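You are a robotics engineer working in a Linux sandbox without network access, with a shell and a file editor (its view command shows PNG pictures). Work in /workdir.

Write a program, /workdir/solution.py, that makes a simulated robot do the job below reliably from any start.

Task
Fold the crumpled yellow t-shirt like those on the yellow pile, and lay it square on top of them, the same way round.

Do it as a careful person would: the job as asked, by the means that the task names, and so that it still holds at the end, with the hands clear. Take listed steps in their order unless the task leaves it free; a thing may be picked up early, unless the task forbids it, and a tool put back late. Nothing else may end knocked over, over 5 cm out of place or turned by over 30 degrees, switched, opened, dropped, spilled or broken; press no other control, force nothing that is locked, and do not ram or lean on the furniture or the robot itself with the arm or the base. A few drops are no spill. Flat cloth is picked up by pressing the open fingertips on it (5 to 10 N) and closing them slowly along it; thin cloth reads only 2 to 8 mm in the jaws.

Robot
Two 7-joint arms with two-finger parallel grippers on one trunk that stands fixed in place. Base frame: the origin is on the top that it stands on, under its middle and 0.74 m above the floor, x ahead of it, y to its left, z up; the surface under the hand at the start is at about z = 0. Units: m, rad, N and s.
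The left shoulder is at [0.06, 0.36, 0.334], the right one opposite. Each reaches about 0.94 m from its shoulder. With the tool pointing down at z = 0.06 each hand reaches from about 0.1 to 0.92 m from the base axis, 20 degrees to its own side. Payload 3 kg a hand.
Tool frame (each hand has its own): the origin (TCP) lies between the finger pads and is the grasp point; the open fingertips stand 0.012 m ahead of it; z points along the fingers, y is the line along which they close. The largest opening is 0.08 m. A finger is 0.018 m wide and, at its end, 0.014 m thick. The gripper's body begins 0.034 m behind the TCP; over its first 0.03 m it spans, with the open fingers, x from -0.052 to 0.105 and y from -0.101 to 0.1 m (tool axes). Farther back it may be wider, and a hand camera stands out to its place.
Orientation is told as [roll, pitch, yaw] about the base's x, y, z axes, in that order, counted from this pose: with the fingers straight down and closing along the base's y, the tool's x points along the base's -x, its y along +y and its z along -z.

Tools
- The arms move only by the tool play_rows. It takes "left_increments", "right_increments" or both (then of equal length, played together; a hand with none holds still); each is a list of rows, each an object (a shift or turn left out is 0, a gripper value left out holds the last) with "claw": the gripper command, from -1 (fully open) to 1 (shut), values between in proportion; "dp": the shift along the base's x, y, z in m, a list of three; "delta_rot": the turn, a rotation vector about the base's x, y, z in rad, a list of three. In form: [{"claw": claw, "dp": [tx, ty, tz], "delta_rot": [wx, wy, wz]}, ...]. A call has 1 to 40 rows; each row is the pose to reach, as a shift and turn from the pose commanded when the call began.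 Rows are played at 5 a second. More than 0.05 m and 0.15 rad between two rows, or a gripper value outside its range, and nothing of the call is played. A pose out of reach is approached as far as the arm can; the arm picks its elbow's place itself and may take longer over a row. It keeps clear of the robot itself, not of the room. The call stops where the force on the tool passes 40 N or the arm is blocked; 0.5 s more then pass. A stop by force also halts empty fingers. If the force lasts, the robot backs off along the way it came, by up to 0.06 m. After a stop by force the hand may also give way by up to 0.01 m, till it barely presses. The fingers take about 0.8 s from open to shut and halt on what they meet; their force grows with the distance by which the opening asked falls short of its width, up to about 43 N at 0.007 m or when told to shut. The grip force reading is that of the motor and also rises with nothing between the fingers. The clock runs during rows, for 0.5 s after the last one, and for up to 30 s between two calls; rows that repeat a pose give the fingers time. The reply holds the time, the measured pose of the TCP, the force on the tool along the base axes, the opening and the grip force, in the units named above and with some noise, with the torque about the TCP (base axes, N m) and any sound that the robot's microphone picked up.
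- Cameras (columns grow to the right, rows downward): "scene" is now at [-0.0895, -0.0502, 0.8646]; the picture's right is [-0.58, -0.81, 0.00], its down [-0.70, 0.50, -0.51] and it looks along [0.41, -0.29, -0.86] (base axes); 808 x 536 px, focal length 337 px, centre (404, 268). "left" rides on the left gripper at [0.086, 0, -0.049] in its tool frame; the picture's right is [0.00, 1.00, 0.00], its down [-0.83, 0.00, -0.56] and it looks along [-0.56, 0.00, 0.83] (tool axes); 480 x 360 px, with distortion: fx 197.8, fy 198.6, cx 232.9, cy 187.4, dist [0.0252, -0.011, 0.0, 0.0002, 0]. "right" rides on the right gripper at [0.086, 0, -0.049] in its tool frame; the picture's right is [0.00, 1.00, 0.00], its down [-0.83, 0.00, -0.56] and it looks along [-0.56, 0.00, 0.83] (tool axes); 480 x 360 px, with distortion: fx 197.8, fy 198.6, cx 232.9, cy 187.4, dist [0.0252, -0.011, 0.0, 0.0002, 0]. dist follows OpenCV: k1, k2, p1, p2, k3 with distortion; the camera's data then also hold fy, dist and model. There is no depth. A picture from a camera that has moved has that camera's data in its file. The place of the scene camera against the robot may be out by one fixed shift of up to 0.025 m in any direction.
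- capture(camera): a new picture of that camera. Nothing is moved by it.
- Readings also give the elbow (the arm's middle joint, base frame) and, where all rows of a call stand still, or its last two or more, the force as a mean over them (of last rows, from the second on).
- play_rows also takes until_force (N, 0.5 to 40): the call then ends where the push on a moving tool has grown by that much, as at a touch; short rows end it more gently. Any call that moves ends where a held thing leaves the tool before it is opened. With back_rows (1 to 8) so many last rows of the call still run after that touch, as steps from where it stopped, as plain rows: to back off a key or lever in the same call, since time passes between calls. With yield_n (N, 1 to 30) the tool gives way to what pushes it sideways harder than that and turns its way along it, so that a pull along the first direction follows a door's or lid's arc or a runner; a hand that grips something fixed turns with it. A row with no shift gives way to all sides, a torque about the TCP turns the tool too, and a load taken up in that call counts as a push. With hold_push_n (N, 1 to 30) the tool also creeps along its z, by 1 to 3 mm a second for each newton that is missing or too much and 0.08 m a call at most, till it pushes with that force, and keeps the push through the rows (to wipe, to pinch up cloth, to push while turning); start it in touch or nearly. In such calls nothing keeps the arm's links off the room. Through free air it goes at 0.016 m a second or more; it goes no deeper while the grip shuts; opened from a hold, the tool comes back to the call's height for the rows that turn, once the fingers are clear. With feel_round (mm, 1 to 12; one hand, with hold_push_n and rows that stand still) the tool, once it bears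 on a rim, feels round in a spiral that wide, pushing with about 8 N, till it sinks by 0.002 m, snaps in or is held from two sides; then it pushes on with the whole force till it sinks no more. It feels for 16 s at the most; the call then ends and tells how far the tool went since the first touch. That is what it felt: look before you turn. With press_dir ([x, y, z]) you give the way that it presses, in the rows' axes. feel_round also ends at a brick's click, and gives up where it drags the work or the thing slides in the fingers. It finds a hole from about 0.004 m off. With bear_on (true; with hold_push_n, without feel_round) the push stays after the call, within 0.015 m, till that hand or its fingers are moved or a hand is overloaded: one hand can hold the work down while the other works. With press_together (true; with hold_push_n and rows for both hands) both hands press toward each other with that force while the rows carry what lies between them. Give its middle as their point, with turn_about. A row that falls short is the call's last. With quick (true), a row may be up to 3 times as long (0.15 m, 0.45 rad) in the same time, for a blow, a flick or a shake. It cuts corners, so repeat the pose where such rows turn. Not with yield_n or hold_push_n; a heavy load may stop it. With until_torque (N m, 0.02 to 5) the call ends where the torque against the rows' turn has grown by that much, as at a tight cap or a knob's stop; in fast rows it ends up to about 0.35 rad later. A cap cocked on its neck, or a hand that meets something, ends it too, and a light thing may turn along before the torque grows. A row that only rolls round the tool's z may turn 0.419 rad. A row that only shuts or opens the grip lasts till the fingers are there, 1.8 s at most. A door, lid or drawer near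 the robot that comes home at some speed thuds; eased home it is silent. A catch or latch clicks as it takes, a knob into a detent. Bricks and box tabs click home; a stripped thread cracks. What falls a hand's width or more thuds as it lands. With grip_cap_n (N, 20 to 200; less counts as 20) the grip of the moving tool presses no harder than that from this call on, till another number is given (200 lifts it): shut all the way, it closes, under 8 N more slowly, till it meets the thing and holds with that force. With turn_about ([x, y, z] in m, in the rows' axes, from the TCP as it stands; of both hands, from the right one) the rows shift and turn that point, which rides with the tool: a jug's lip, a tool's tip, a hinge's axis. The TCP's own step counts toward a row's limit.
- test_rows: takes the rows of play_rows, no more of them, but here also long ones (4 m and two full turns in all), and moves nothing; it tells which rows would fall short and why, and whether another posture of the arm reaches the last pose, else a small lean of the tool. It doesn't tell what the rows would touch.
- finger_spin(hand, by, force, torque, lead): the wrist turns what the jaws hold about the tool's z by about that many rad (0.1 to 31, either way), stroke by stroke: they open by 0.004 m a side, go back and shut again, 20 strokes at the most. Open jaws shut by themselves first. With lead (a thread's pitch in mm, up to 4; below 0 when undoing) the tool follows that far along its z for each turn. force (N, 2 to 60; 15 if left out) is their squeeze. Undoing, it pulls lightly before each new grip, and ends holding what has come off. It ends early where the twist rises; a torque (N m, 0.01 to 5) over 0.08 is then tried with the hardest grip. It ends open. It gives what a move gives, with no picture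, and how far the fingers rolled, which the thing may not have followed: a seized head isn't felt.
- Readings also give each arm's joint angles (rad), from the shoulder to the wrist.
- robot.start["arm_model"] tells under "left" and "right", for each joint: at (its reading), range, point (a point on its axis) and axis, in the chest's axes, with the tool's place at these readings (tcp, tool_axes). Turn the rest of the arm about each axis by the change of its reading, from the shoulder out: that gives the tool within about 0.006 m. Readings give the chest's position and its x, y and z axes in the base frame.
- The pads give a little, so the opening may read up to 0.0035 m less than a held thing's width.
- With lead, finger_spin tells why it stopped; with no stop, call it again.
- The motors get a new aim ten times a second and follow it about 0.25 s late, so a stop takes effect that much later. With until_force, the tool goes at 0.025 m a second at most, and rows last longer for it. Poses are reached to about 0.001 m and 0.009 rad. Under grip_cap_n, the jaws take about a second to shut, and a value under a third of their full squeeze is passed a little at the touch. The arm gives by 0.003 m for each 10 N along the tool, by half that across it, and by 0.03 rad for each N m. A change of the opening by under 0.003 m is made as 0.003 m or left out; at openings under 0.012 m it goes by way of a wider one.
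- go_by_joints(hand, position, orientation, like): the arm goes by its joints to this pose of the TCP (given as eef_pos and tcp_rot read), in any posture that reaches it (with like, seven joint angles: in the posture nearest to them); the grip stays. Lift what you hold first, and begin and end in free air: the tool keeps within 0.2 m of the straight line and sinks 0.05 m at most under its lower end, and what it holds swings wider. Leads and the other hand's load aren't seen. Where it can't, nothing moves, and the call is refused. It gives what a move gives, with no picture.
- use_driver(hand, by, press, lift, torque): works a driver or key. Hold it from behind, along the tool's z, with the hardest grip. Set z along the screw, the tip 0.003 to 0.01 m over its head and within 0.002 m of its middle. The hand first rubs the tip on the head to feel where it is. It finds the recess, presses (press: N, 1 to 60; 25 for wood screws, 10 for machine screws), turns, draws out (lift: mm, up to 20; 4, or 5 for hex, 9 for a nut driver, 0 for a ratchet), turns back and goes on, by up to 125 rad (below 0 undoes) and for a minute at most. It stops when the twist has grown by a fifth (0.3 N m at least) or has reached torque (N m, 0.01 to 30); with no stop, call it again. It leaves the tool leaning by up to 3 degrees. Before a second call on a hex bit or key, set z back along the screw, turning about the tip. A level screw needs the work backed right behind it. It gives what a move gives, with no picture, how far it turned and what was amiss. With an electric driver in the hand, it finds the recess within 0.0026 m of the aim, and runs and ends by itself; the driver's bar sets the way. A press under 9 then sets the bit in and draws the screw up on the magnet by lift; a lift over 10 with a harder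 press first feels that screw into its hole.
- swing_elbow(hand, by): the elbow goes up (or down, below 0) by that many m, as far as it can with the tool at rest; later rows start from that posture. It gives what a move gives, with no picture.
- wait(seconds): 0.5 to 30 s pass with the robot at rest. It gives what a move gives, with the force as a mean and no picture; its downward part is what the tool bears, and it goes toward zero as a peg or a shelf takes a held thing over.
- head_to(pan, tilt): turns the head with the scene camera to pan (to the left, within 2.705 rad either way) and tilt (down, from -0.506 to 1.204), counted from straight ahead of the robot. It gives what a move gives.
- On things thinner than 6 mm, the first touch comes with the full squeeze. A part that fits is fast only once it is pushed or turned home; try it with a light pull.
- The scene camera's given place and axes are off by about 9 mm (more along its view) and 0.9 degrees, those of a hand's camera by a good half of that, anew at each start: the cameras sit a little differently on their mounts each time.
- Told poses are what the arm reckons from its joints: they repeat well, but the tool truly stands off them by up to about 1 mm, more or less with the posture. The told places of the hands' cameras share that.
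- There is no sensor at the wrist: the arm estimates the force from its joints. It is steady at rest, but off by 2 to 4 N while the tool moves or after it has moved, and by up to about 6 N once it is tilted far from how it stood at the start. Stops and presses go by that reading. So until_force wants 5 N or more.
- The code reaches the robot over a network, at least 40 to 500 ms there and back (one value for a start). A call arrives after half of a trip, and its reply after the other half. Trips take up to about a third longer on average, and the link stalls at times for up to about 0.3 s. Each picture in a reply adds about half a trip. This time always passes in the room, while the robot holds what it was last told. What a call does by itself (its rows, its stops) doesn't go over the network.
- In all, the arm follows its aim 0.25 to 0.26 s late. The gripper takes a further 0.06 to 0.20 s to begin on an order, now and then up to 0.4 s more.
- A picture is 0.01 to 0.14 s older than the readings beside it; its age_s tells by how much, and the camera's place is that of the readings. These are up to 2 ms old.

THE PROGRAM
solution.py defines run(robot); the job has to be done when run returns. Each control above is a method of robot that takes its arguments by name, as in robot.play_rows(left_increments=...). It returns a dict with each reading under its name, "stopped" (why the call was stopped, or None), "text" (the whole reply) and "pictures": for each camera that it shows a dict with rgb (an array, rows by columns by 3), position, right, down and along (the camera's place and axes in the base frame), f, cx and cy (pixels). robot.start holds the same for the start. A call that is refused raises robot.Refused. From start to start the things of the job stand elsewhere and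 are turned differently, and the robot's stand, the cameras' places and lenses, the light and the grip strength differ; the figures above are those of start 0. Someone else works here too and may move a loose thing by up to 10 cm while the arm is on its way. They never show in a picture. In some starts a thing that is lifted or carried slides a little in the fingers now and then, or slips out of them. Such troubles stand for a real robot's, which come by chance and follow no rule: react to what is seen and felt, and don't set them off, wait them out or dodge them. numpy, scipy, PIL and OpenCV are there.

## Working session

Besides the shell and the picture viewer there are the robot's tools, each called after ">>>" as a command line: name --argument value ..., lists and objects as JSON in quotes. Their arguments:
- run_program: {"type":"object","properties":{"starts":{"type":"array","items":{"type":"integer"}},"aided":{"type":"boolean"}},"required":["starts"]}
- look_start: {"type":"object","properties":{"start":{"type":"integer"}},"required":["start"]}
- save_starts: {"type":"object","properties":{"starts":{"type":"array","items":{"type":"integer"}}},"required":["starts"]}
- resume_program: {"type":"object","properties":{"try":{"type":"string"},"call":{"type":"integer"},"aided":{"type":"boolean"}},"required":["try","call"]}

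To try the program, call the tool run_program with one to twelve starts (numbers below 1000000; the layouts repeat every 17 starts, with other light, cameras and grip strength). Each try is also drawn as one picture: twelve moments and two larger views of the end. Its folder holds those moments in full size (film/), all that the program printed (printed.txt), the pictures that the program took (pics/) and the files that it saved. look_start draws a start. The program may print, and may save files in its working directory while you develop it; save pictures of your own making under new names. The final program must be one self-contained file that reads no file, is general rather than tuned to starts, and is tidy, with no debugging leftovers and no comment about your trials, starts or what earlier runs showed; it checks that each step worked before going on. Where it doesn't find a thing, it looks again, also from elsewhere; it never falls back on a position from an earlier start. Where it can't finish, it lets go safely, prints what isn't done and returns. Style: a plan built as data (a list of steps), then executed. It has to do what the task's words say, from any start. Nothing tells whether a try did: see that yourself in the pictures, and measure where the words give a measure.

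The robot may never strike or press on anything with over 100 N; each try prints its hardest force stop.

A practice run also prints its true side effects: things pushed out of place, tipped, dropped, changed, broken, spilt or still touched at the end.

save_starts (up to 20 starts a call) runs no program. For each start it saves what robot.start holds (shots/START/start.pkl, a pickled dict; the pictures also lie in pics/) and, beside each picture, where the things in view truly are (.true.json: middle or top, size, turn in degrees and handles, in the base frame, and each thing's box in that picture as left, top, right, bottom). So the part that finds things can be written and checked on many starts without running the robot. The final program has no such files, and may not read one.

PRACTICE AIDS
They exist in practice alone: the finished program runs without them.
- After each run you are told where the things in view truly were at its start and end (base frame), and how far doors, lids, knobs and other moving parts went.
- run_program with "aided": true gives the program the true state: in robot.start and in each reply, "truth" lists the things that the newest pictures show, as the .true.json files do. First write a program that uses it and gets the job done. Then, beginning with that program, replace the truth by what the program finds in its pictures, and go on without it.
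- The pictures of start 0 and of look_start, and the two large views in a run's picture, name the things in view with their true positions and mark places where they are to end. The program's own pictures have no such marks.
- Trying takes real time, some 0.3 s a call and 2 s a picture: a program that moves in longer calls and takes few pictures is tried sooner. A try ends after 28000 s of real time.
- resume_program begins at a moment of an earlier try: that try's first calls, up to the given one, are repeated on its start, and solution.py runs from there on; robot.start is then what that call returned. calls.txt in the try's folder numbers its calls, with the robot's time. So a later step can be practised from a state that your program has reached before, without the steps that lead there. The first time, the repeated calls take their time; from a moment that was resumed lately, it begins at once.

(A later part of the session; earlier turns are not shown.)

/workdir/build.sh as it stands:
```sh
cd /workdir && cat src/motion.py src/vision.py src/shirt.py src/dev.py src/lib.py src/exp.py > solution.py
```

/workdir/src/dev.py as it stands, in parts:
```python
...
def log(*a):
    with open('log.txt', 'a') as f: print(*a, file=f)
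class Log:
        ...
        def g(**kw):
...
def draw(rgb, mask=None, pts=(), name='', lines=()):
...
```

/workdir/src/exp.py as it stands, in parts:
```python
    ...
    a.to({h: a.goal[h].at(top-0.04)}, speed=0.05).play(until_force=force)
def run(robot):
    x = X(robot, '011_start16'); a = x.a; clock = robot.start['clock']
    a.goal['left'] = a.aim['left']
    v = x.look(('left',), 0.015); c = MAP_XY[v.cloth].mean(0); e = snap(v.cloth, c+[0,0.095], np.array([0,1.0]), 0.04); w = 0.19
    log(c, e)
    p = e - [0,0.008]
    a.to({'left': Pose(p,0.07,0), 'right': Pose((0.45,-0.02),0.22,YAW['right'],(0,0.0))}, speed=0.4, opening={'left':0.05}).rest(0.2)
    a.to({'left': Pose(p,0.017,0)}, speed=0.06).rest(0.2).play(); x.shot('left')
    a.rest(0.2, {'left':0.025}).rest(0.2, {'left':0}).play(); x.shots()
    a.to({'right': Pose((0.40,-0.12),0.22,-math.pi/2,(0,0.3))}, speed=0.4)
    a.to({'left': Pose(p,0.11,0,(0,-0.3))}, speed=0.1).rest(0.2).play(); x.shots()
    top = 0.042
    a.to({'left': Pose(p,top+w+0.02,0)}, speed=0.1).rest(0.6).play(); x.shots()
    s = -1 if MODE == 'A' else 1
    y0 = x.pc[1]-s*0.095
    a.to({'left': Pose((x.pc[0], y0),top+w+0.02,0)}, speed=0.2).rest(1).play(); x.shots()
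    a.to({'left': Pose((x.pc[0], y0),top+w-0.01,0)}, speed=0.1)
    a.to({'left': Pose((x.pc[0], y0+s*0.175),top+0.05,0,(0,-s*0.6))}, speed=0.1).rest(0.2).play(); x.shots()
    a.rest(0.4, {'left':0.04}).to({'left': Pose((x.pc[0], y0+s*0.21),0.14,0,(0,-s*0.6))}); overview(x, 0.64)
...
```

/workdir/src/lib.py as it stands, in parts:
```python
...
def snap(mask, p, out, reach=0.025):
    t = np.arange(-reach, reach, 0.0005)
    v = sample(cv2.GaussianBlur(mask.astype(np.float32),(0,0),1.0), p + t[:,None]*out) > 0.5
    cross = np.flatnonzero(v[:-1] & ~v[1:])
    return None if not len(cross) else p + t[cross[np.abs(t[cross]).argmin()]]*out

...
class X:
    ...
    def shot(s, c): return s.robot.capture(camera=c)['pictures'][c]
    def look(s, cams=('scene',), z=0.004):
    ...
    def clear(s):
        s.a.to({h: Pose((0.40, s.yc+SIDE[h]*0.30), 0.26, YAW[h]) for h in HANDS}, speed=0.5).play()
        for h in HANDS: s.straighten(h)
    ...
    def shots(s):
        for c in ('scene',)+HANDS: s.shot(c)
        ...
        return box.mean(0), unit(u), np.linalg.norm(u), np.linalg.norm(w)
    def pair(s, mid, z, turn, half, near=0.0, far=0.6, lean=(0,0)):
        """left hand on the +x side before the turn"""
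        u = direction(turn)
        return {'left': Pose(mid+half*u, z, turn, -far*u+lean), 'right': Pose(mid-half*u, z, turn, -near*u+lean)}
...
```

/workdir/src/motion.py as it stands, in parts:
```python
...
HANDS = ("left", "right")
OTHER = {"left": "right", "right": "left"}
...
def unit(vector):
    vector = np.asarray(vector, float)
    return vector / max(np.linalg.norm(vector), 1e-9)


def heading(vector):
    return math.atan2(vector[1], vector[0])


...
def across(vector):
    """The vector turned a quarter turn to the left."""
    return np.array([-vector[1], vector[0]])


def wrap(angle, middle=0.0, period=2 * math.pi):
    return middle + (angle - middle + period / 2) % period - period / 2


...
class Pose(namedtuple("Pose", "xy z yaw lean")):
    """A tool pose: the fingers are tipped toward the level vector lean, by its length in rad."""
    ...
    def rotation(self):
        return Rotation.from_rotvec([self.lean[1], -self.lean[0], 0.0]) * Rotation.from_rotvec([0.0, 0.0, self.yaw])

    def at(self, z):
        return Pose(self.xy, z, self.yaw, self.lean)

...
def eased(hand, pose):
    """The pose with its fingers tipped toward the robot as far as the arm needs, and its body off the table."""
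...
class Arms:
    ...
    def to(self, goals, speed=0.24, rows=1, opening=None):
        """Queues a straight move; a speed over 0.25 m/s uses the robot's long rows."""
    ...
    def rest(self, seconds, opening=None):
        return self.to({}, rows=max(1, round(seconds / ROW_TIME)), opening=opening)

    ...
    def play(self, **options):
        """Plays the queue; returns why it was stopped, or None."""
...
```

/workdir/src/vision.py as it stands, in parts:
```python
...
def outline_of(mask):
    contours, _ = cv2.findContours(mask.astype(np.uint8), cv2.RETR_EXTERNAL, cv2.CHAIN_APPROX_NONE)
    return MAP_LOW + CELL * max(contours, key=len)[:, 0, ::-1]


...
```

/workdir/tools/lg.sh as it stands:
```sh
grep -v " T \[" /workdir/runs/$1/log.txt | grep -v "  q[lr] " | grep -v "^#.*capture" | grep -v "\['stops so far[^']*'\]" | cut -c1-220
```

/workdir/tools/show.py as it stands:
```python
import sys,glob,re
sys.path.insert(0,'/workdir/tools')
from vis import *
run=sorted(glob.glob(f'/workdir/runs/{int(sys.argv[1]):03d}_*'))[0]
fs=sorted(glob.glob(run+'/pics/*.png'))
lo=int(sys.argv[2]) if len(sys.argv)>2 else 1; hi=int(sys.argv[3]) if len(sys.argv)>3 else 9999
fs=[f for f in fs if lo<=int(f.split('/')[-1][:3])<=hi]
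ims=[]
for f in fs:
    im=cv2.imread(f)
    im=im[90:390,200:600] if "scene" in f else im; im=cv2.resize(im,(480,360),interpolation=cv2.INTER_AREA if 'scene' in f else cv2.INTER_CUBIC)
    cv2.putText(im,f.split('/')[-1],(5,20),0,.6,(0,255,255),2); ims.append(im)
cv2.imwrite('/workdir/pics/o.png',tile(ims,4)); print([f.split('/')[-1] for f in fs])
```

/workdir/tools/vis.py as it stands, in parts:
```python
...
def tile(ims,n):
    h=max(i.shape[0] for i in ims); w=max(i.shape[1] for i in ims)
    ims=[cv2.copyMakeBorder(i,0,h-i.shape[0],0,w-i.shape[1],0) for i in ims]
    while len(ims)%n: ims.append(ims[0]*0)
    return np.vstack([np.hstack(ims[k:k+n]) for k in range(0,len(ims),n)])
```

View /workdir/pics/o.png

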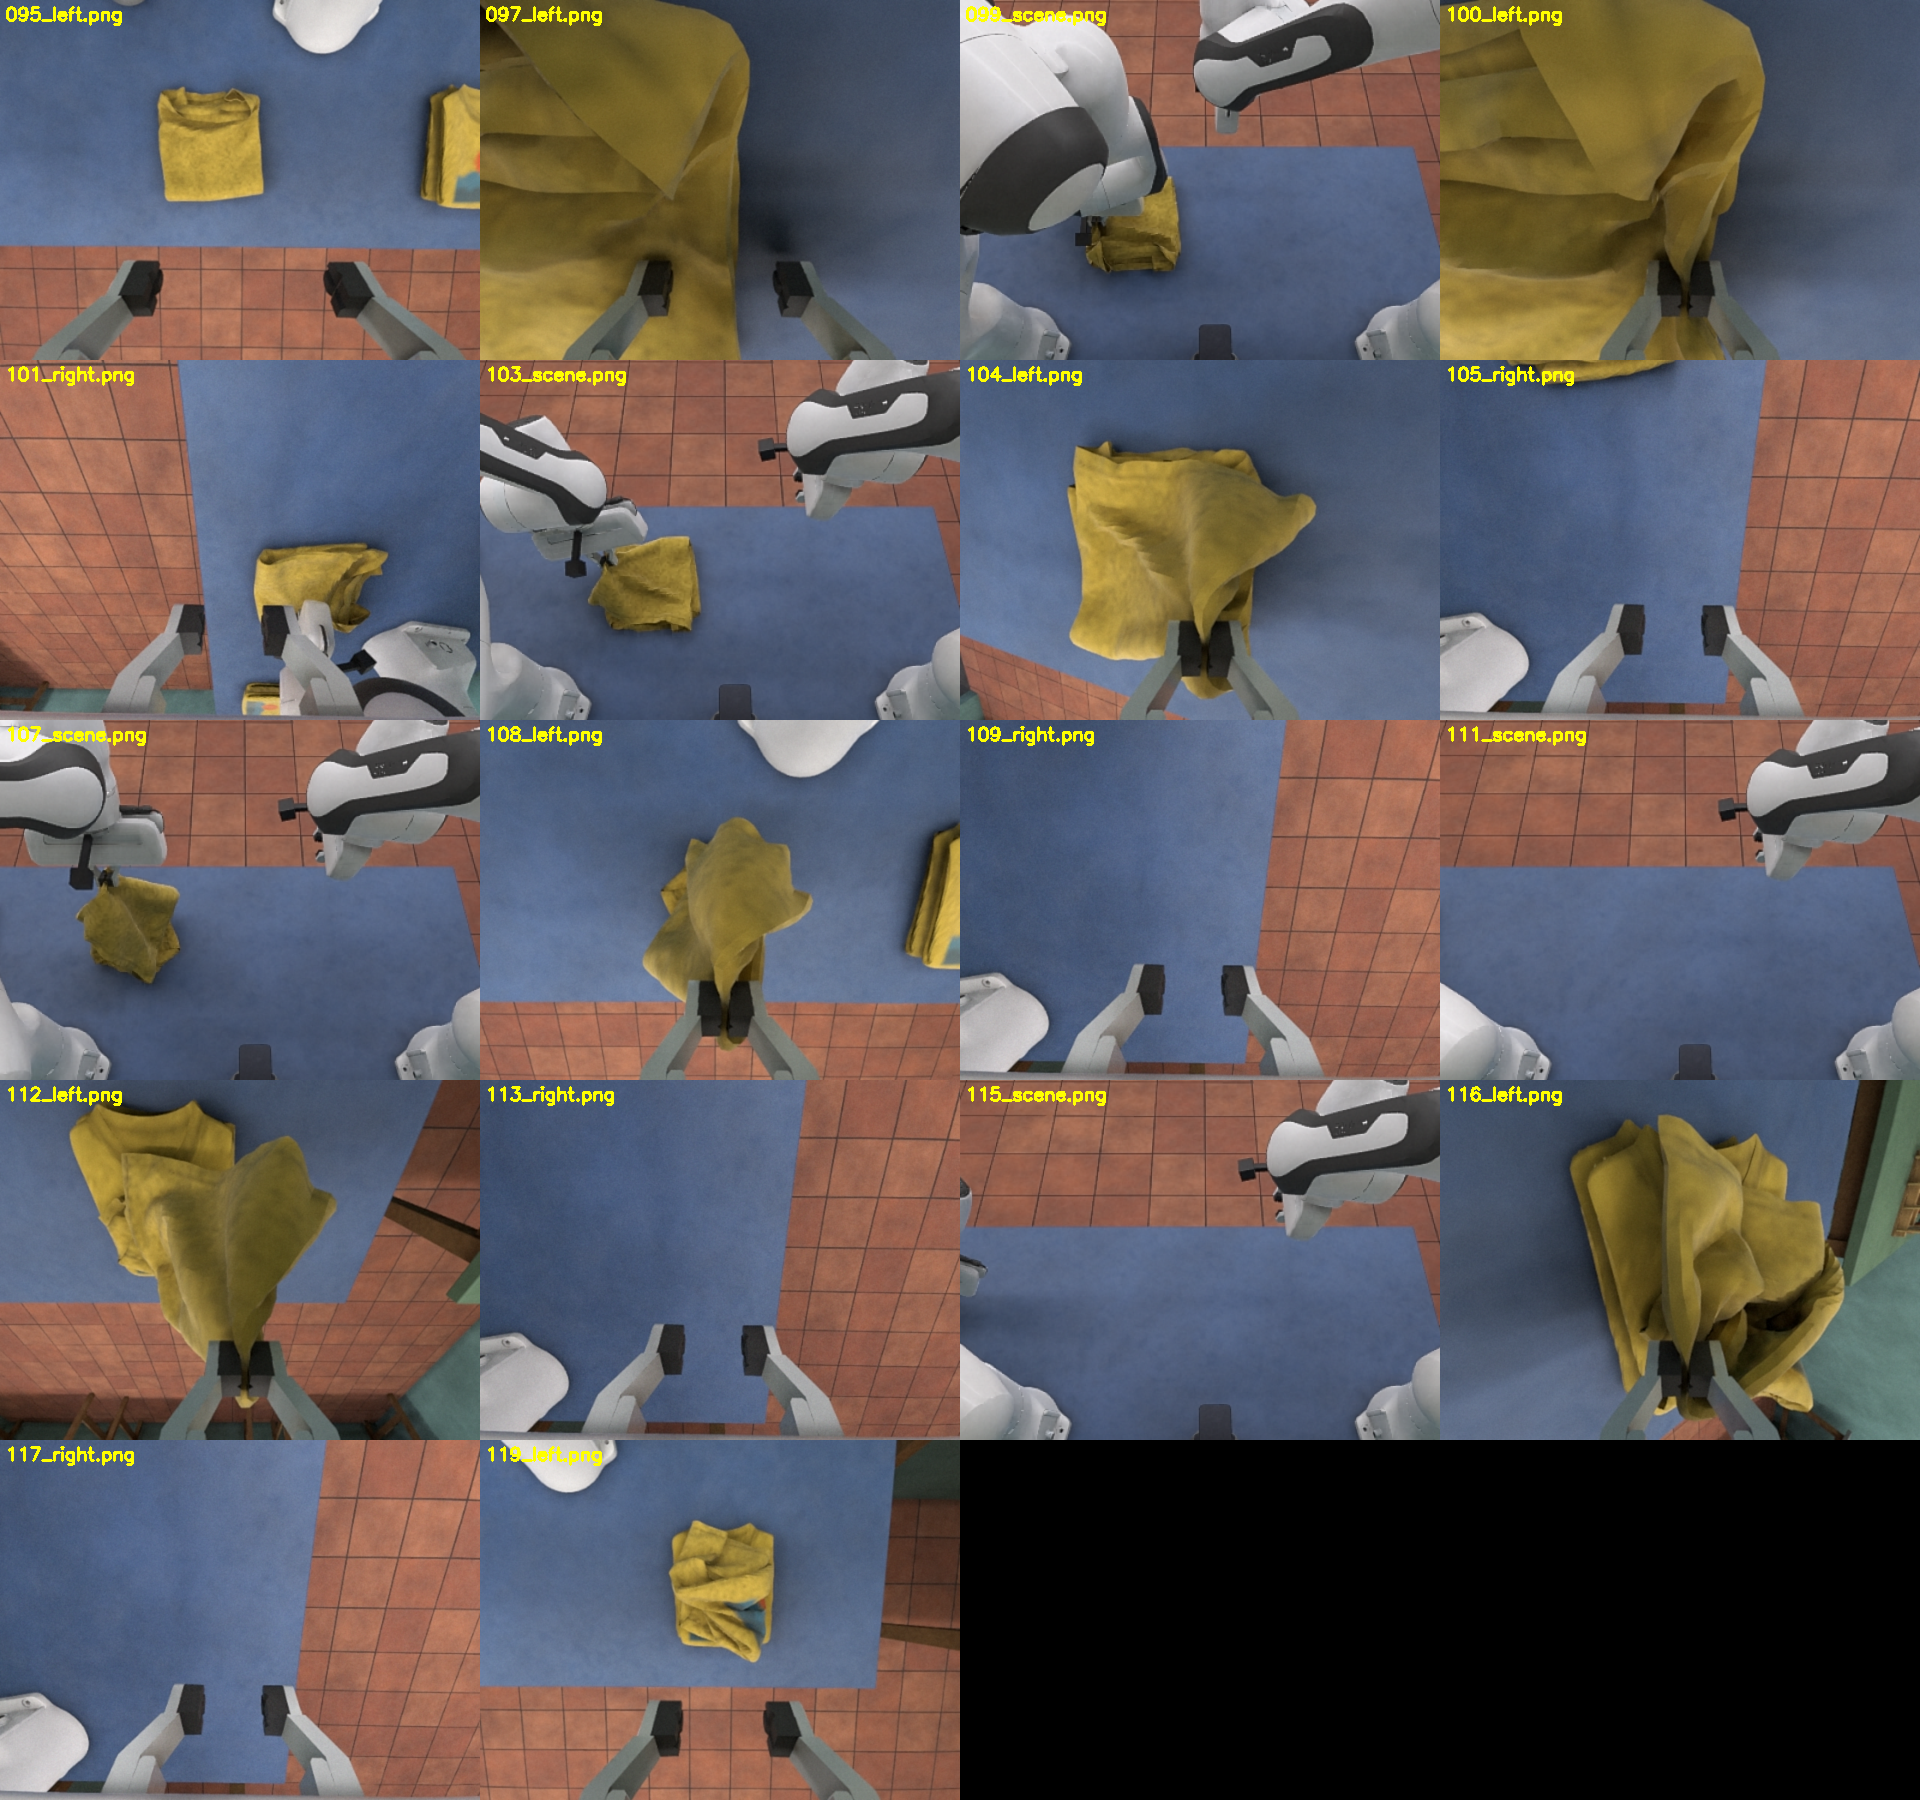

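```bash
cd /workdir && python3 - <<'EOF'
s=open('src/lib.py').read()
i=s.index("    def pair(s, mid")
s=s[:i]+'''    def pair(s, mid, z, u, half, lean=(0,0)):
        """u points out of the strip's end"""
        w = across(u); w = w*np.sign(w[0]); far = 'left' if u[1] > 0 else 'right'
        return {far: Pose(mid+half*w, z, heading(w), -0.6*w+lean), OTHER[far]: Pose(mid-half*w, z, heading(w), lean)}
    def tips_at(s, h, g, z, gap):
        return g.at(z-eased(h, g.at(0.02)).rotation.apply([[x,y,-0.012] for x in (.009,-.009) for y in (gap/2+.014,-gap/2-.014)])[:,2].min())
    def close(s, hands, gap):
        for _ in range(3):
            if not s.a.rest(0.2, {h:gap/2 for h in hands}).rest(0.2, {h:0 for h in hands}).play(): break
    def end_of(s, name, z, end, cams=('scene',)):
        v = s.look(cams, z=z); box = cv2.boxPoints(cv2.minAreaRect(outline_of(v.cloth).astype(np.float32))).astype(float)
        u, w = box[1]-box[0], box[2]-box[1]
        if abs(u@end) < abs(w@end): u, w = w, u
        L = np.linalg.norm(u); u = unit(u*np.sign(u@end)); w = -across(u); c = box.mean(0)
        sides = [snap(v.cloth, c+u*(L/2-0.03)+k*0.09*w, k*w, 0.04) for k in (1,-1)]
        mid = (sides[0]+sides[1])/2; half = (sides[0]-sides[1])@w/2
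        ends = [snap(v.cloth, mid+k*(half-0.02)*w+0.02*u, u, 0.04) for k in (1,-1)]
        mid = mid + u*(((ends[0]+ends[1])/2-mid)@u)
        draw(v.rgb, v.cloth, sides+ends, f'{name} {L:.3f} x {2*half:.3f}', lines=[box]); log(name, c, L, half*2, mid)
        return mid, u, half, (mid-c)@u + L/2, c
    def cross(s, end, inset=0.025):
        a = s.a; mid, u, half, L, _ = s.end_of('strip', 0.007, np.array([0,end])); half -= 0.016
        far = 'left' if end > 0 else 'right'; gap = 0.04; mid = mid-0.008*u
        up = s.pair(mid, 0.12, u, half)
        a.to({far: Pose(up[far].xy+[0.05,0.04*end], 0.14, up[far].yaw, up[far].lean)}, speed=0.5, opening={h: gap for h in HANDS})
        a.to(up, speed=0.4)
        low = {h: s.tips_at(h, g, 0.001, gap) for h, g in up.items()}
        a.to({h: g.at(g.z+0.03) for h,g in low.items()}, speed=0.24).rest(0.2)
        log('why', a.to(low, speed=0.045).rest(0.2).play()); s.close(HANDS, gap); s.shots()
        H = 0.5*L-0.02; half += 0.003
        a.to(s.pair(mid-0.015*u, H, u, half), speed=0.12).rest(0.4)
        log('why', a.play()); s.shots()
        v = s.look((far,), 0.005); tail = [snap(v.cloth, mid-(L-H)*u+k*0.05*across(u), -u, 0.07) for k in (1,-1)]
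        draw(v.rgb, v.cloth, tail, 'tail'); reach = (mid-0.015*u-(tail[0]+tail[1])/2)@u - inset; log('reach', reach)
        for t in np.linspace(0, math.pi/2, 6)[1:]:
            a.to(s.pair(mid-0.015*u-u*reach*math.sin(t), 0.04+(H-0.04)*math.cos(t), u, half, u*0.45*math.sin(t)), speed=0.12)
        log('why', a.rest(0.2).play()); s.shots()
        a.rest(0.4, {h: 0.03 for h in HANDS})
        a.to({h: Pose(g.xy-0.035*u, g.z+0.005, g.yaw, g.lean) for h, g in a.goal.items()}, speed=0.1)
        a.to({h: g.at(0.12) for h, g in a.goal.items()}, speed=0.3)
        a.to({far: Pose((0.45, s.yc+0.12*end), 0.2, -0.5*end)}, speed=0.4); s.clear()
    def overview(s, y):
        s.a.to({'left': Pose((0.40, y), 0.30, 0, (-0.5,0))}, speed=0.5).rest(0.4).play(); s.shot('left')
    def slide(s, h, c, to, yaw, turn):
        a = s.a
        a.to({h: Pose(c, 0.08, yaw)}, speed=0.5, opening={h: 0.08}).to({h: Pose(c, 0.035, yaw)}, speed=0.2).rest(0.4).play()
        a.to({h: a.goal[h].at(0.012)}, speed=0.05).play(until_force=5)
        a.to({h: Pose(to, a.goal[h].z, yaw+turn)}, speed=0.1, rows=round(abs(turn)/0.09)+1).rest(0.2)
        a.to({h: a.goal[h].at(0.12)}, speed=0.3)
'''
open('src/lib.py','w').write(s)
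open('src/exp.py','w').write('''
def run(robot):
    x = X(robot, '011_start16'); end = END
    x.cross(end, 0.028 if end > 0 else 0.0); x.shots()
    mid, u, half, L, c = x.end_of('bundle', 0.015, np.array([0,-end]))
    x.slide('left', c, (0.33,0.05), -math.pi/2, wrap(-heading(u)) if end > 0 else wrap(math.pi-heading(u)))
    x.overview(0.05); x.clear(); x.shots()
END = 1
''')
EOF
sh build.sh
```

```text
(no output)
```

>>> resume_program --try "016_start16" --call 43 --aided true

```text
start 16: the program crashed; ended at 88 s after 11 calls; force stops 0; side effects: child tee is still touched; picture: runs/022_start16/film.png
truly, at the start (base frame, m): yellow t-shirt middle [0.262, 0.241, 0.026], its own corners (two of the hem, then the upper outer ends) [[0.245, 0.25, 0.001], [0.271, 0.188, 0.001], [0.288, 0.149, 0.005], [0.207, 0.323, 0.001]], the middle of its top edge [0.247, 0.127, 0.001], 24% lying open; folded yellow t-shirt middle [0.305, 0.655, 0.031], turned 91.0 degrees; folded yellow t-shirt middle [0.295, 0.651, 0.01], turned 89.0 degrees
truly, at the end (base frame, m): yellow t-shirt middle [0.293, 0.045, 0.045], its own corners (two of the hem, then the upper outer ends) [[0.244, 0.202, 0.189], [0.343, 0.198, 0.188], [0.252, -0.057, 0.017], [0.34, -0.045, 0.013]], the middle of its top edge [0.275, -0.138, 0.002], 43% lying open
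Traceback (most recent call last):
  File "solution.py", line 753, in run
    x.cross(end, 0.028 if end > 0 else 0.0); x.shots()
    ~~~~~~~^^^^^^^^^^^^^^^^^^^^^^^^^^^^^^^^
  File "solution.py", line 734, in cross
    draw(v.rgb, v.cloth, tail, 'tail'); reach = (mid-0.015*u-(tail[0]+tail[1])/2)@u - inset; log('reach', reach)
    ~~~~^^^^^^^^^^^^^^^^^^^^^^^^^^^^^^
  File "solution.py", line 478, in draw
    cv2.circle(im, tuple(int(v) for v in ((np.asarray(p) - MAP_LOW) / CELL)[::-1]), 3, (0, 0, 255), -1)
                                           ~~~~~~~~~~~~~~^~~~~~~~~
TypeError: unsupported operand type(s) for -: 'NoneType' and 'float'
```

```bash
cd /workdir && sed -i "s/^END = 1/END = -1/" src/exp.py && sh build.sh
```

```text
(no output)
```

>>> resume_program --try "016_start16" --call 43 --aided true

```text
start 16: the program crashed; ended at 88 s after 11 calls; force stops 0; side effects: child tee is still touched; picture: runs/023_start16/film.png
truly, at the start (base frame, m): yellow t-shirt middle [0.262, 0.241, 0.026], its own corners (two of the hem, then the upper outer ends) [[0.245, 0.25, 0.001], [0.271, 0.188, 0.001], [0.288, 0.149, 0.005], [0.207, 0.323, 0.001]], the middle of its top edge [0.247, 0.127, 0.001], 24% lying open; folded yellow t-shirt middle [0.305, 0.655, 0.031], turned 91.0 degrees; folded yellow t-shirt middle [0.295, 0.651, 0.01], turned 89.0 degrees
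truly, at the end (base frame, m): yellow t-shirt middle [0.286, -0.073, 0.06], its own corners (two of the hem, then the upper outer ends) [[0.253, 0.135, 0.007], [0.331, 0.124, 0.019], [0.257, -0.153, 0.135], [0.327, -0.155, 0.107]], the middle of its top edge [0.269, -0.196, 0.166], 42% lying open
Traceback (most recent call last):
  File "solution.py", line 753, in run
    x.cross(end, 0.028 if end > 0 else 0.0); x.shots()
    ~~~~~~~^^^^^^^^^^^^^^^^^^^^^^^^^^^^^^^^
  File "solution.py", line 734, in cross
    draw(v.rgb, v.cloth, tail, 'tail'); reach = (mid-0.015*u-(tail[0]+tail[1])/2)@u - inset; log('reach', reach)
    ~~~~^^^^^^^^^^^^^^^^^^^^^^^^^^^^^^
  File "solution.py", line 478, in draw
    cv2.circle(im, tuple(int(v) for v in ((np.asarray(p) - MAP_LOW) / CELL)[::-1]), 3, (0, 0, 255), -1)
                                           ~~~~~~~~~~~~~~^~~~~~~~~
TypeError: unsupported operand type(s) for -: 'NoneType' and 'float'
```

```bash
cd /workdir && for r in 022 023; do sh tools/lg.sh ${r}_start16; grep " T \[" runs/${r}_start16/log.txt; ls runs/${r}_start16/pics/*png | xargs -n1 basename | tr '\n' ' '; done
```

```text
strip [0.29338387 0.00421928] 0.4185055049302081 0.18600000000000005 [0.29421033 0.21198001]
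#2 play_rows  real 11 clock 79.0 
      l [0.3716, 0.2031, 0.0185] [-0.012, 0.6, -0.023] F[-4.0, 2.3, 10.0] w0.04 g0.1
      r [0.2172, 0.2055, 0.0162] [-0.004, 0.0, -0.014] F[-0.9, -1.2, 6.7] w0.0396 g0.2
why None
#3 play_rows  real 49 clock 85.2 
      l [0.3724, 0.2021, 0.0185] [-0.003, 0.591, -0.016] F[-2.2, -1.9, 11.3] w0.0044 g6.4
      r [0.2173, 0.2058, 0.0164] [0.002, -0.003, -0.016] F[-1.3, -0.5, 5.6] w0.0037 g9.0
#7 play_rows  real 68 clock 88.1 
      l [0.3731, 0.1883, 0.1881] [0.003, 0.595, -0.012] F[-3.7, -1.1, -0.2] w0.0037 g5.0
      r [0.2138, 0.1894, 0.1881] [0.002, -0.002, -0.016] F[-0.3, -0.6, -0.8] w0.0029 g6.3
why None
      T [[0.256, 0.214, 0.007], [0.338, 0.204, 0.02], [0.249, -0.134, 0.017], [0.336, -0.121, 0.013]] neck [0.274, -0.198, 0.002] open 0.52 top 0.028
      T [[0.246, 0.224, 0.017], [0.346, 0.215, 0.021], [0.249, -0.118, 0.017], [0.336, -0.106, 0.013]] neck [0.273, -0.191, 0.003] open 0.52 top 0.028
      T [[0.244, 0.202, 0.189], [0.343, 0.198, 0.188], [0.252, -0.057, 0.017], [0.34, -0.045, 0.013]] neck [0.275, -0.138, 0.002] open 0.43 top 0.196
058_scene.png 063_scene.png 064_left.png 065_right.png 067_scene.png 068_left.png 069_right.png 070_left.png strip [0.29338387 0.00421928] 0.4185055049302081 0.18550000000000003 [ 0.28985867 -0.19975439]
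#2 play_rows  real 10 clock 78.8 
      l [0.2134, -0.1911, 0.0166] [0.002, -0.002, -0.014] F[-1.8, 1.4, 8.0] w0.0405 g1.1
      r [0.3674, -0.1929, 0.0186] [0.005, 0.597, -0.004] F[-2.4, -0.9, 9.4] w0.0396 g0.2
why None
#3 play_rows  real 38 clock 84.9 
      l [0.2139, -0.1915, 0.0169] [-0.005, -0.004, -0.013] F[-2.1, -2.0, 8.0] w0.0046 g8.2
      r [0.3686, -0.1919, 0.0187] [0.005, 0.595, -0.009] F[0.1, 1.4, 8.8] w0.002 g28.3
#7 play_rows  real 54 clock 87.8 
      l [0.2099, -0.1755, 0.1864] [-0.004, 0.0, -0.012] F[0.7, -1.6, -0.5] w0.0044 g7.5
      r [0.37, -0.1775, 0.1862] [0.0, 0.599, -0.012] F[-0.9, -0.7, -1.5] w0.002 g28.2
why None
      T [[0.256, 0.214, 0.007], [0.335, 0.205, 0.019], [0.25, -0.134, 0.017], [0.337, -0.121, 0.013]] neck [0.274, -0.198, 0.002] open 0.52 top 0.027
      T [[0.253, 0.198, 0.007], [0.331, 0.191, 0.019], [0.252, -0.148, 0.018], [0.338, -0.136, 0.012]] neck [0.27, -0.208, 0.004] open 0.51 top 0.027
      T [[0.253, 0.135, 0.007], [0.331, 0.124, 0.019], [0.257, -0.152, 0.136], [0.327, -0.154, 0.107]] neck [0.269, -0.196, 0.166] open 0.42 top 0.184
058_scene.png 063_scene.png 064_left.png 065_right.png 067_scene.png 068_left.png 069_right.png 070_right.png 
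```

```bash
cd /workdir && python3 - <<'EOF'
import sys,glob; sys.path.insert(0,'/workdir/tools')
from vis import *
ims=[]
for r in ('022','023'):
    for f in sorted(glob.glob(f'/workdir/runs/{r}_start16/pics/*.png'))[2:7]:
        if '067' in f: continue
        im=cv2.imread(f); cv2.putText(im,r+f.split('/')[-1],(5,20),0,.6,(0,255,255),2); ims.append(im)
cv2.imwrite('/workdir/pics/o.png',tile(ims,4))
EOF
```

```text
(no output)
```

View /workdir/pics/o.png

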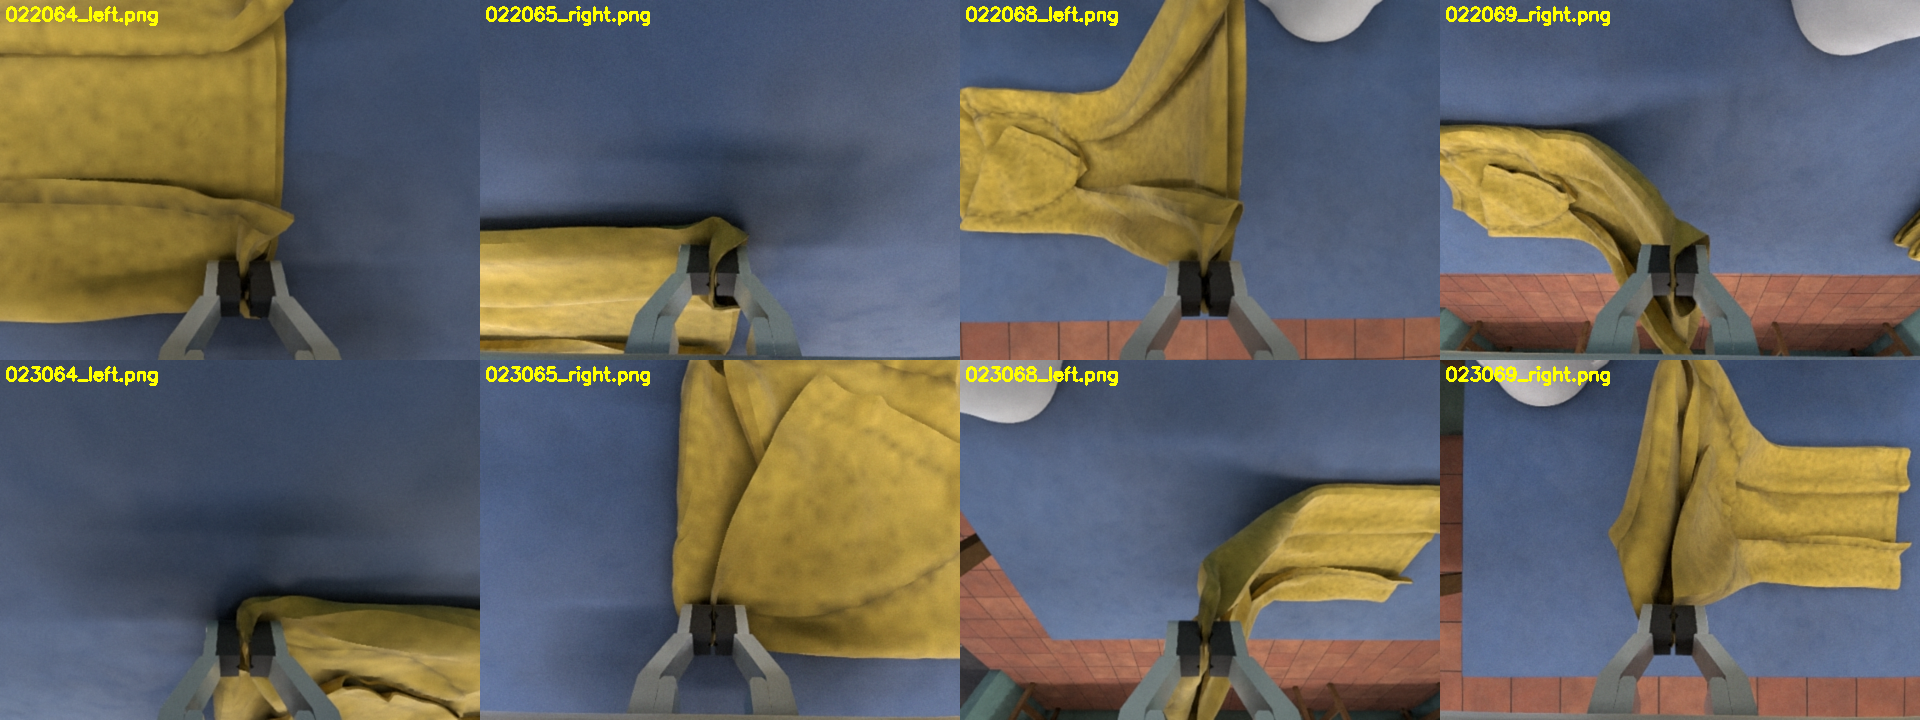

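```bash
cd /workdir && python3 - <<'EOF'
s=open('src/lib.py').read()
i=s.index("        H = 0.5*L-0.02; half += 0.003")
j=s.index("        log('why', a.rest(0.2).play()); s.shots()\n        a.rest(0.4, {h: 0.03")
s=s[:i]+'''        H = 0.5*L-0.025; half += 0.003
        a.to(s.pair(mid+0.04*u, 0.12, u, half), speed=0.15).to(s.pair(mid+0.12*u, H, u, half), speed=0.15)
        top = mid-0.03*u
        a.to(s.pair(top, H, u, half), speed=0.15).rest(0.4)
        log('why', a.play()); s.shots()
        v = s.look((far,), 0.005); tail = [snap(v.cloth, top-0.21*u+k*0.05*across(u), -u, 0.09) for k in (1,-1)]
        draw(v.rgb, v.cloth, tail, 'tail'); reach = (top-(tail[0]+tail[1])/2)@u - inset; log('reach', reach)
        for t in np.linspace(0, math.pi/2, 6)[1:]:
            a.to(s.pair(top-u*reach*math.sin(t), 0.04+(H-0.04)*math.cos(t), u, half, u*0.45*math.sin(t)), speed=0.12)
'''+s[j:]
open('src/lib.py','w').write(s)
EOF
sed -i "s/^END = -1/END = 1/" src/exp.py && sh build.sh; grep -v capture runs/022_start16/calls.txt | tail -4
```

```text
43 72.9 s go_by_joints
45 79.0 s play_rows
46 85.2 s play_rows
50 88.1 s play_rows
```

>>> resume_program --try "016_start16" --call 43 --aided true

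```text
start 16: the program ran to its end; ended at 118 s after 30 calls; force stops 0; side effects: none; picture: runs/024_start16/film.png
truly, at the start (base frame, m): yellow t-shirt middle [0.262, 0.241, 0.026], its own corners (two of the hem, then the upper outer ends) [[0.245, 0.25, 0.001], [0.271, 0.188, 0.001], [0.288, 0.149, 0.005], [0.207, 0.323, 0.001]], the middle of its top edge [0.247, 0.127, 0.001], 24% lying open; folded yellow t-shirt middle [0.305, 0.655, 0.031], turned 91.0 degrees; folded yellow t-shirt middle [0.295, 0.651, 0.01], turned 89.0 degrees
truly, at the end (base frame, m): yellow t-shirt middle [0.314, 0.053, 0.011], its own corners (two of the hem, then the upper outer ends) [[0.394, 0.0, 0.024], [0.401, 0.091, 0.01], [0.365, 0.012, 0.012], [0.349, 0.099, 0.008]], the middle of its top edge [0.438, 0.034, 0.002], 29% lying open; folded yellow t-shirt middle [0.305, 0.655, 0.031], turned 91.0 degrees; folded yellow t-shirt middle [0.295, 0.651, 0.01], turned 89.0 degrees
```

```bash
cd /workdir && for r in 024; do sh tools/lg.sh ${r}_start16; grep " T \[" runs/${r}_start16/log.txt; done; python3 tools/show.py 24 67
```

```text
strip [0.29338387 0.00421928] 0.4185055049302081 0.18600000000000005 [0.29421033 0.21198001]
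#2 play_rows  real 10 clock 79.0 
      l [0.3717, 0.2029, 0.0186] [-0.007, 0.597, -0.02] F[-4.1, 2.5, 10.8] w0.04 g0.1
      r [0.2173, 0.2057, 0.0162] [-0.002, -0.002, -0.018] F[-1.5, -1.8, 6.9] w0.0398 g0.1
why None
#3 play_rows  real 38 clock 85.2 
      l [0.3726, 0.2018, 0.0185] [-0.007, 0.59, -0.012] F[-3.5, -0.8, 11.2] w0.0031 g27.7
      r [0.2172, 0.2065, 0.0163] [-0.004, -0.004, -0.01] F[-0.1, -0.5, 5.3] w0.0035 g7.6
#7 play_rows  real 56 clock 88.0 stopped in row 8 (left hand): the arm was blocked (arm near the other arm); the commanded pose is now the measured one
      l [0.3749, 0.283, 0.1518] [-0.007, 0.59, -0.009] F[-4.5, 0.0, 0.0] w0.0029 g28.2
      r [0.2154, 0.2839, 0.1518] [-0.006, -0.004, -0.01] F[0.5, -1.4, 0.4] w0.0031 g5.8
      ['stops so far: 2, the hardest at 40 N', 'stopped in row 8 (left hand): the arm was blocked (arm near the other arm); the commanded pose is now the measured one']
why stopped in row 8 (left hand): the arm was blocked (arm near the other arm); the commanded pose is now the measured one
reach 0.13975
#12 play_rows  real 85 clock 92.3 
      l [0.3719, 0.0322, 0.0479] [0.51, 0.573, 0.138] F[-2.0, 1.5, 1.1] w0.0029 g28.6
      r [0.2128, 0.0346, 0.0395] [0.445, 0.005, -0.016] F[0.5, -2.2, 1.5] w0.0031 g6.3
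why None
#16 play_rows  real 107 clock 98.8 
      l [0.3997, 0.2993, 0.2596] [0.005, 0.0, -1.573] F[-0.1, -1.4, 1.6] w0.0299 g0.0
      r [0.4007, -0.3009, 0.2592] [-0.003, 0.0, 1.565] F[-1.0, -1.1, 0.6] w0.0299 g0.0
#17 go_by_joints  real 111 clock 103.3 
      l [0.3998, 0.2991, 0.2595] [0.005, 0.0, -1.571] F[-0.1, -1.2, 1.3] w0.0299 g0.1
      r [0.4007, -0.3009, 0.2596] [-0.007, 0.005, 1.569] F[0.9, -1.5, -0.4] w0.0299 g0.1
bundle [0.29417082 0.06373504] 0.23785594995069437 0.17950000000000008 [ 0.29260831 -0.03893865]
#22 play_rows  real 120 clock 105.9 
      l [0.2944, 0.0636, 0.0346] [0.002, 0.0, -1.574] F[-0.8, -1.8, 1.4] w0.0799 g0.1
#23 play_rows  real 130 clock 107.4 stopped in row 3 (left hand): the force on the tool changed by as much as was asked; the commanded pose now lies on the row's line, as far along as the tool got
      l [0.2951, 0.0624, 0.024] [0.005, -0.002, -1.574] F[0.1, -0.8, 3.9] w0.0796 g0.1
      ['stops so far: 2, the hardest at 40 N', "stopped in row 3 (left hand): the force on the tool changed by as much as was asked; the commanded pose now lies on the row's line, as far along as the tool got"]
#24 play_rows  real 161 clock 113.4 
      l [0.3997, 0.051, 0.2985] [-0.004, 0.503, 0.0] F[-2.4, 1.1, 1.0] w0.0799 g0.1
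#26 play_rows  real 163 clock 115.7 
      l [0.3995, 0.3004, 0.2581] [-0.002, 0.002, -1.573] F[-0.9, 0.4, -0.2] w0.0799 g0.0
#27 go_by_joints  real 164 clock 117.4 
      l [0.3999, 0.3003, 0.2584] [0.003, 0.005, -1.569] F[-0.4, -0.6, 1.4] w0.0799 g0.0
      r [0.4008, -0.301, 0.2595] [-0.005, -0.003, 1.567] F[-0.3, -2.1, 0.9] w0.0299 g0.0
      T [[0.257, 0.214, 0.007], [0.338, 0.204, 0.02], [0.249, -0.134, 0.017], [0.336, -0.121, 0.013]] neck [0.274, -0.198, 0.002] open 0.52 top 0.028
      T [[0.245, 0.223, 0.022], [0.345, 0.215, 0.02], [0.251, -0.118, 0.017], [0.338, -0.106, 0.013]] neck [0.275, -0.191, 0.003] open 0.52 top 0.027
      T [[0.245, 0.296, 0.154], [0.344, 0.293, 0.153], [0.257, 0.029, 0.017], [0.344, 0.042, 0.013]] neck [0.281, -0.051, 0.002] open 0.44 top 0.161
      T [[0.245, 0.039, 0.048], [0.341, 0.046, 0.052], [0.256, 0.028, 0.015], [0.343, 0.043, 0.009]] neck [0.281, -0.051, 0.002] open 0.29 top 0.059
      T [[0.244, -0.003, 0.027], [0.336, -0.009, 0.013], [0.256, 0.027, 0.013], [0.343, 0.042, 0.01]] neck [0.281, -0.051, 0.002] open 0.29 top 0.043
      T [[0.244, -0.003, 0.027], [0.336, -0.009, 0.013], [0.256, 0.027, 0.013], [0.343, 0.042, 0.01]] neck [0.281, -0.051, 0.002] open 0.29 top 0.043
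      T [[0.244, -0.003, 0.027], [0.335, -0.009, 0.012], [0.256, 0.027, 0.013], [0.343, 0.042, 0.01]] neck [0.281, -0.051, 0.002] open 0.29 top 0.042
      T [[0.244, -0.002, 0.027], [0.336, -0.009, 0.012], [0.256, 0.027, 0.013], [0.343, 0.043, 0.004]] neck [0.281, -0.051, 0.002] open 0.29 top 0.043
      T [[0.394, 0.0, 0.024], [0.401, 0.091, 0.01], [0.365, 0.012, 0.012], [0.349, 0.099, 0.008]] neck [0.438, 0.034, 0.002] open 0.29 top 0.039
      T [[0.394, 0.0, 0.024], [0.401, 0.091, 0.01], [0.365, 0.012, 0.012], [0.349, 0.099, 0.008]] neck [0.438, 0.034, 0.002] open 0.29 top 0.039
      T [[0.394, 0.0, 0.024], [0.401, 0.091, 0.01], [0.365, 0.012, 0.012], [0.349, 0.099, 0.008]] neck [0.438, 0.034, 0.002] open 0.29 top 0.039
['067_scene.png', '068_left.png', '069_right.png', '070_left.png', '072_scene.png', '073_left.png', '074_right.png', '078_scene.png', '079_left.png', '080_right.png', '081_scene.png', '086_left.png', '089_scene.png', '090_left.png', '091_right.png']
```

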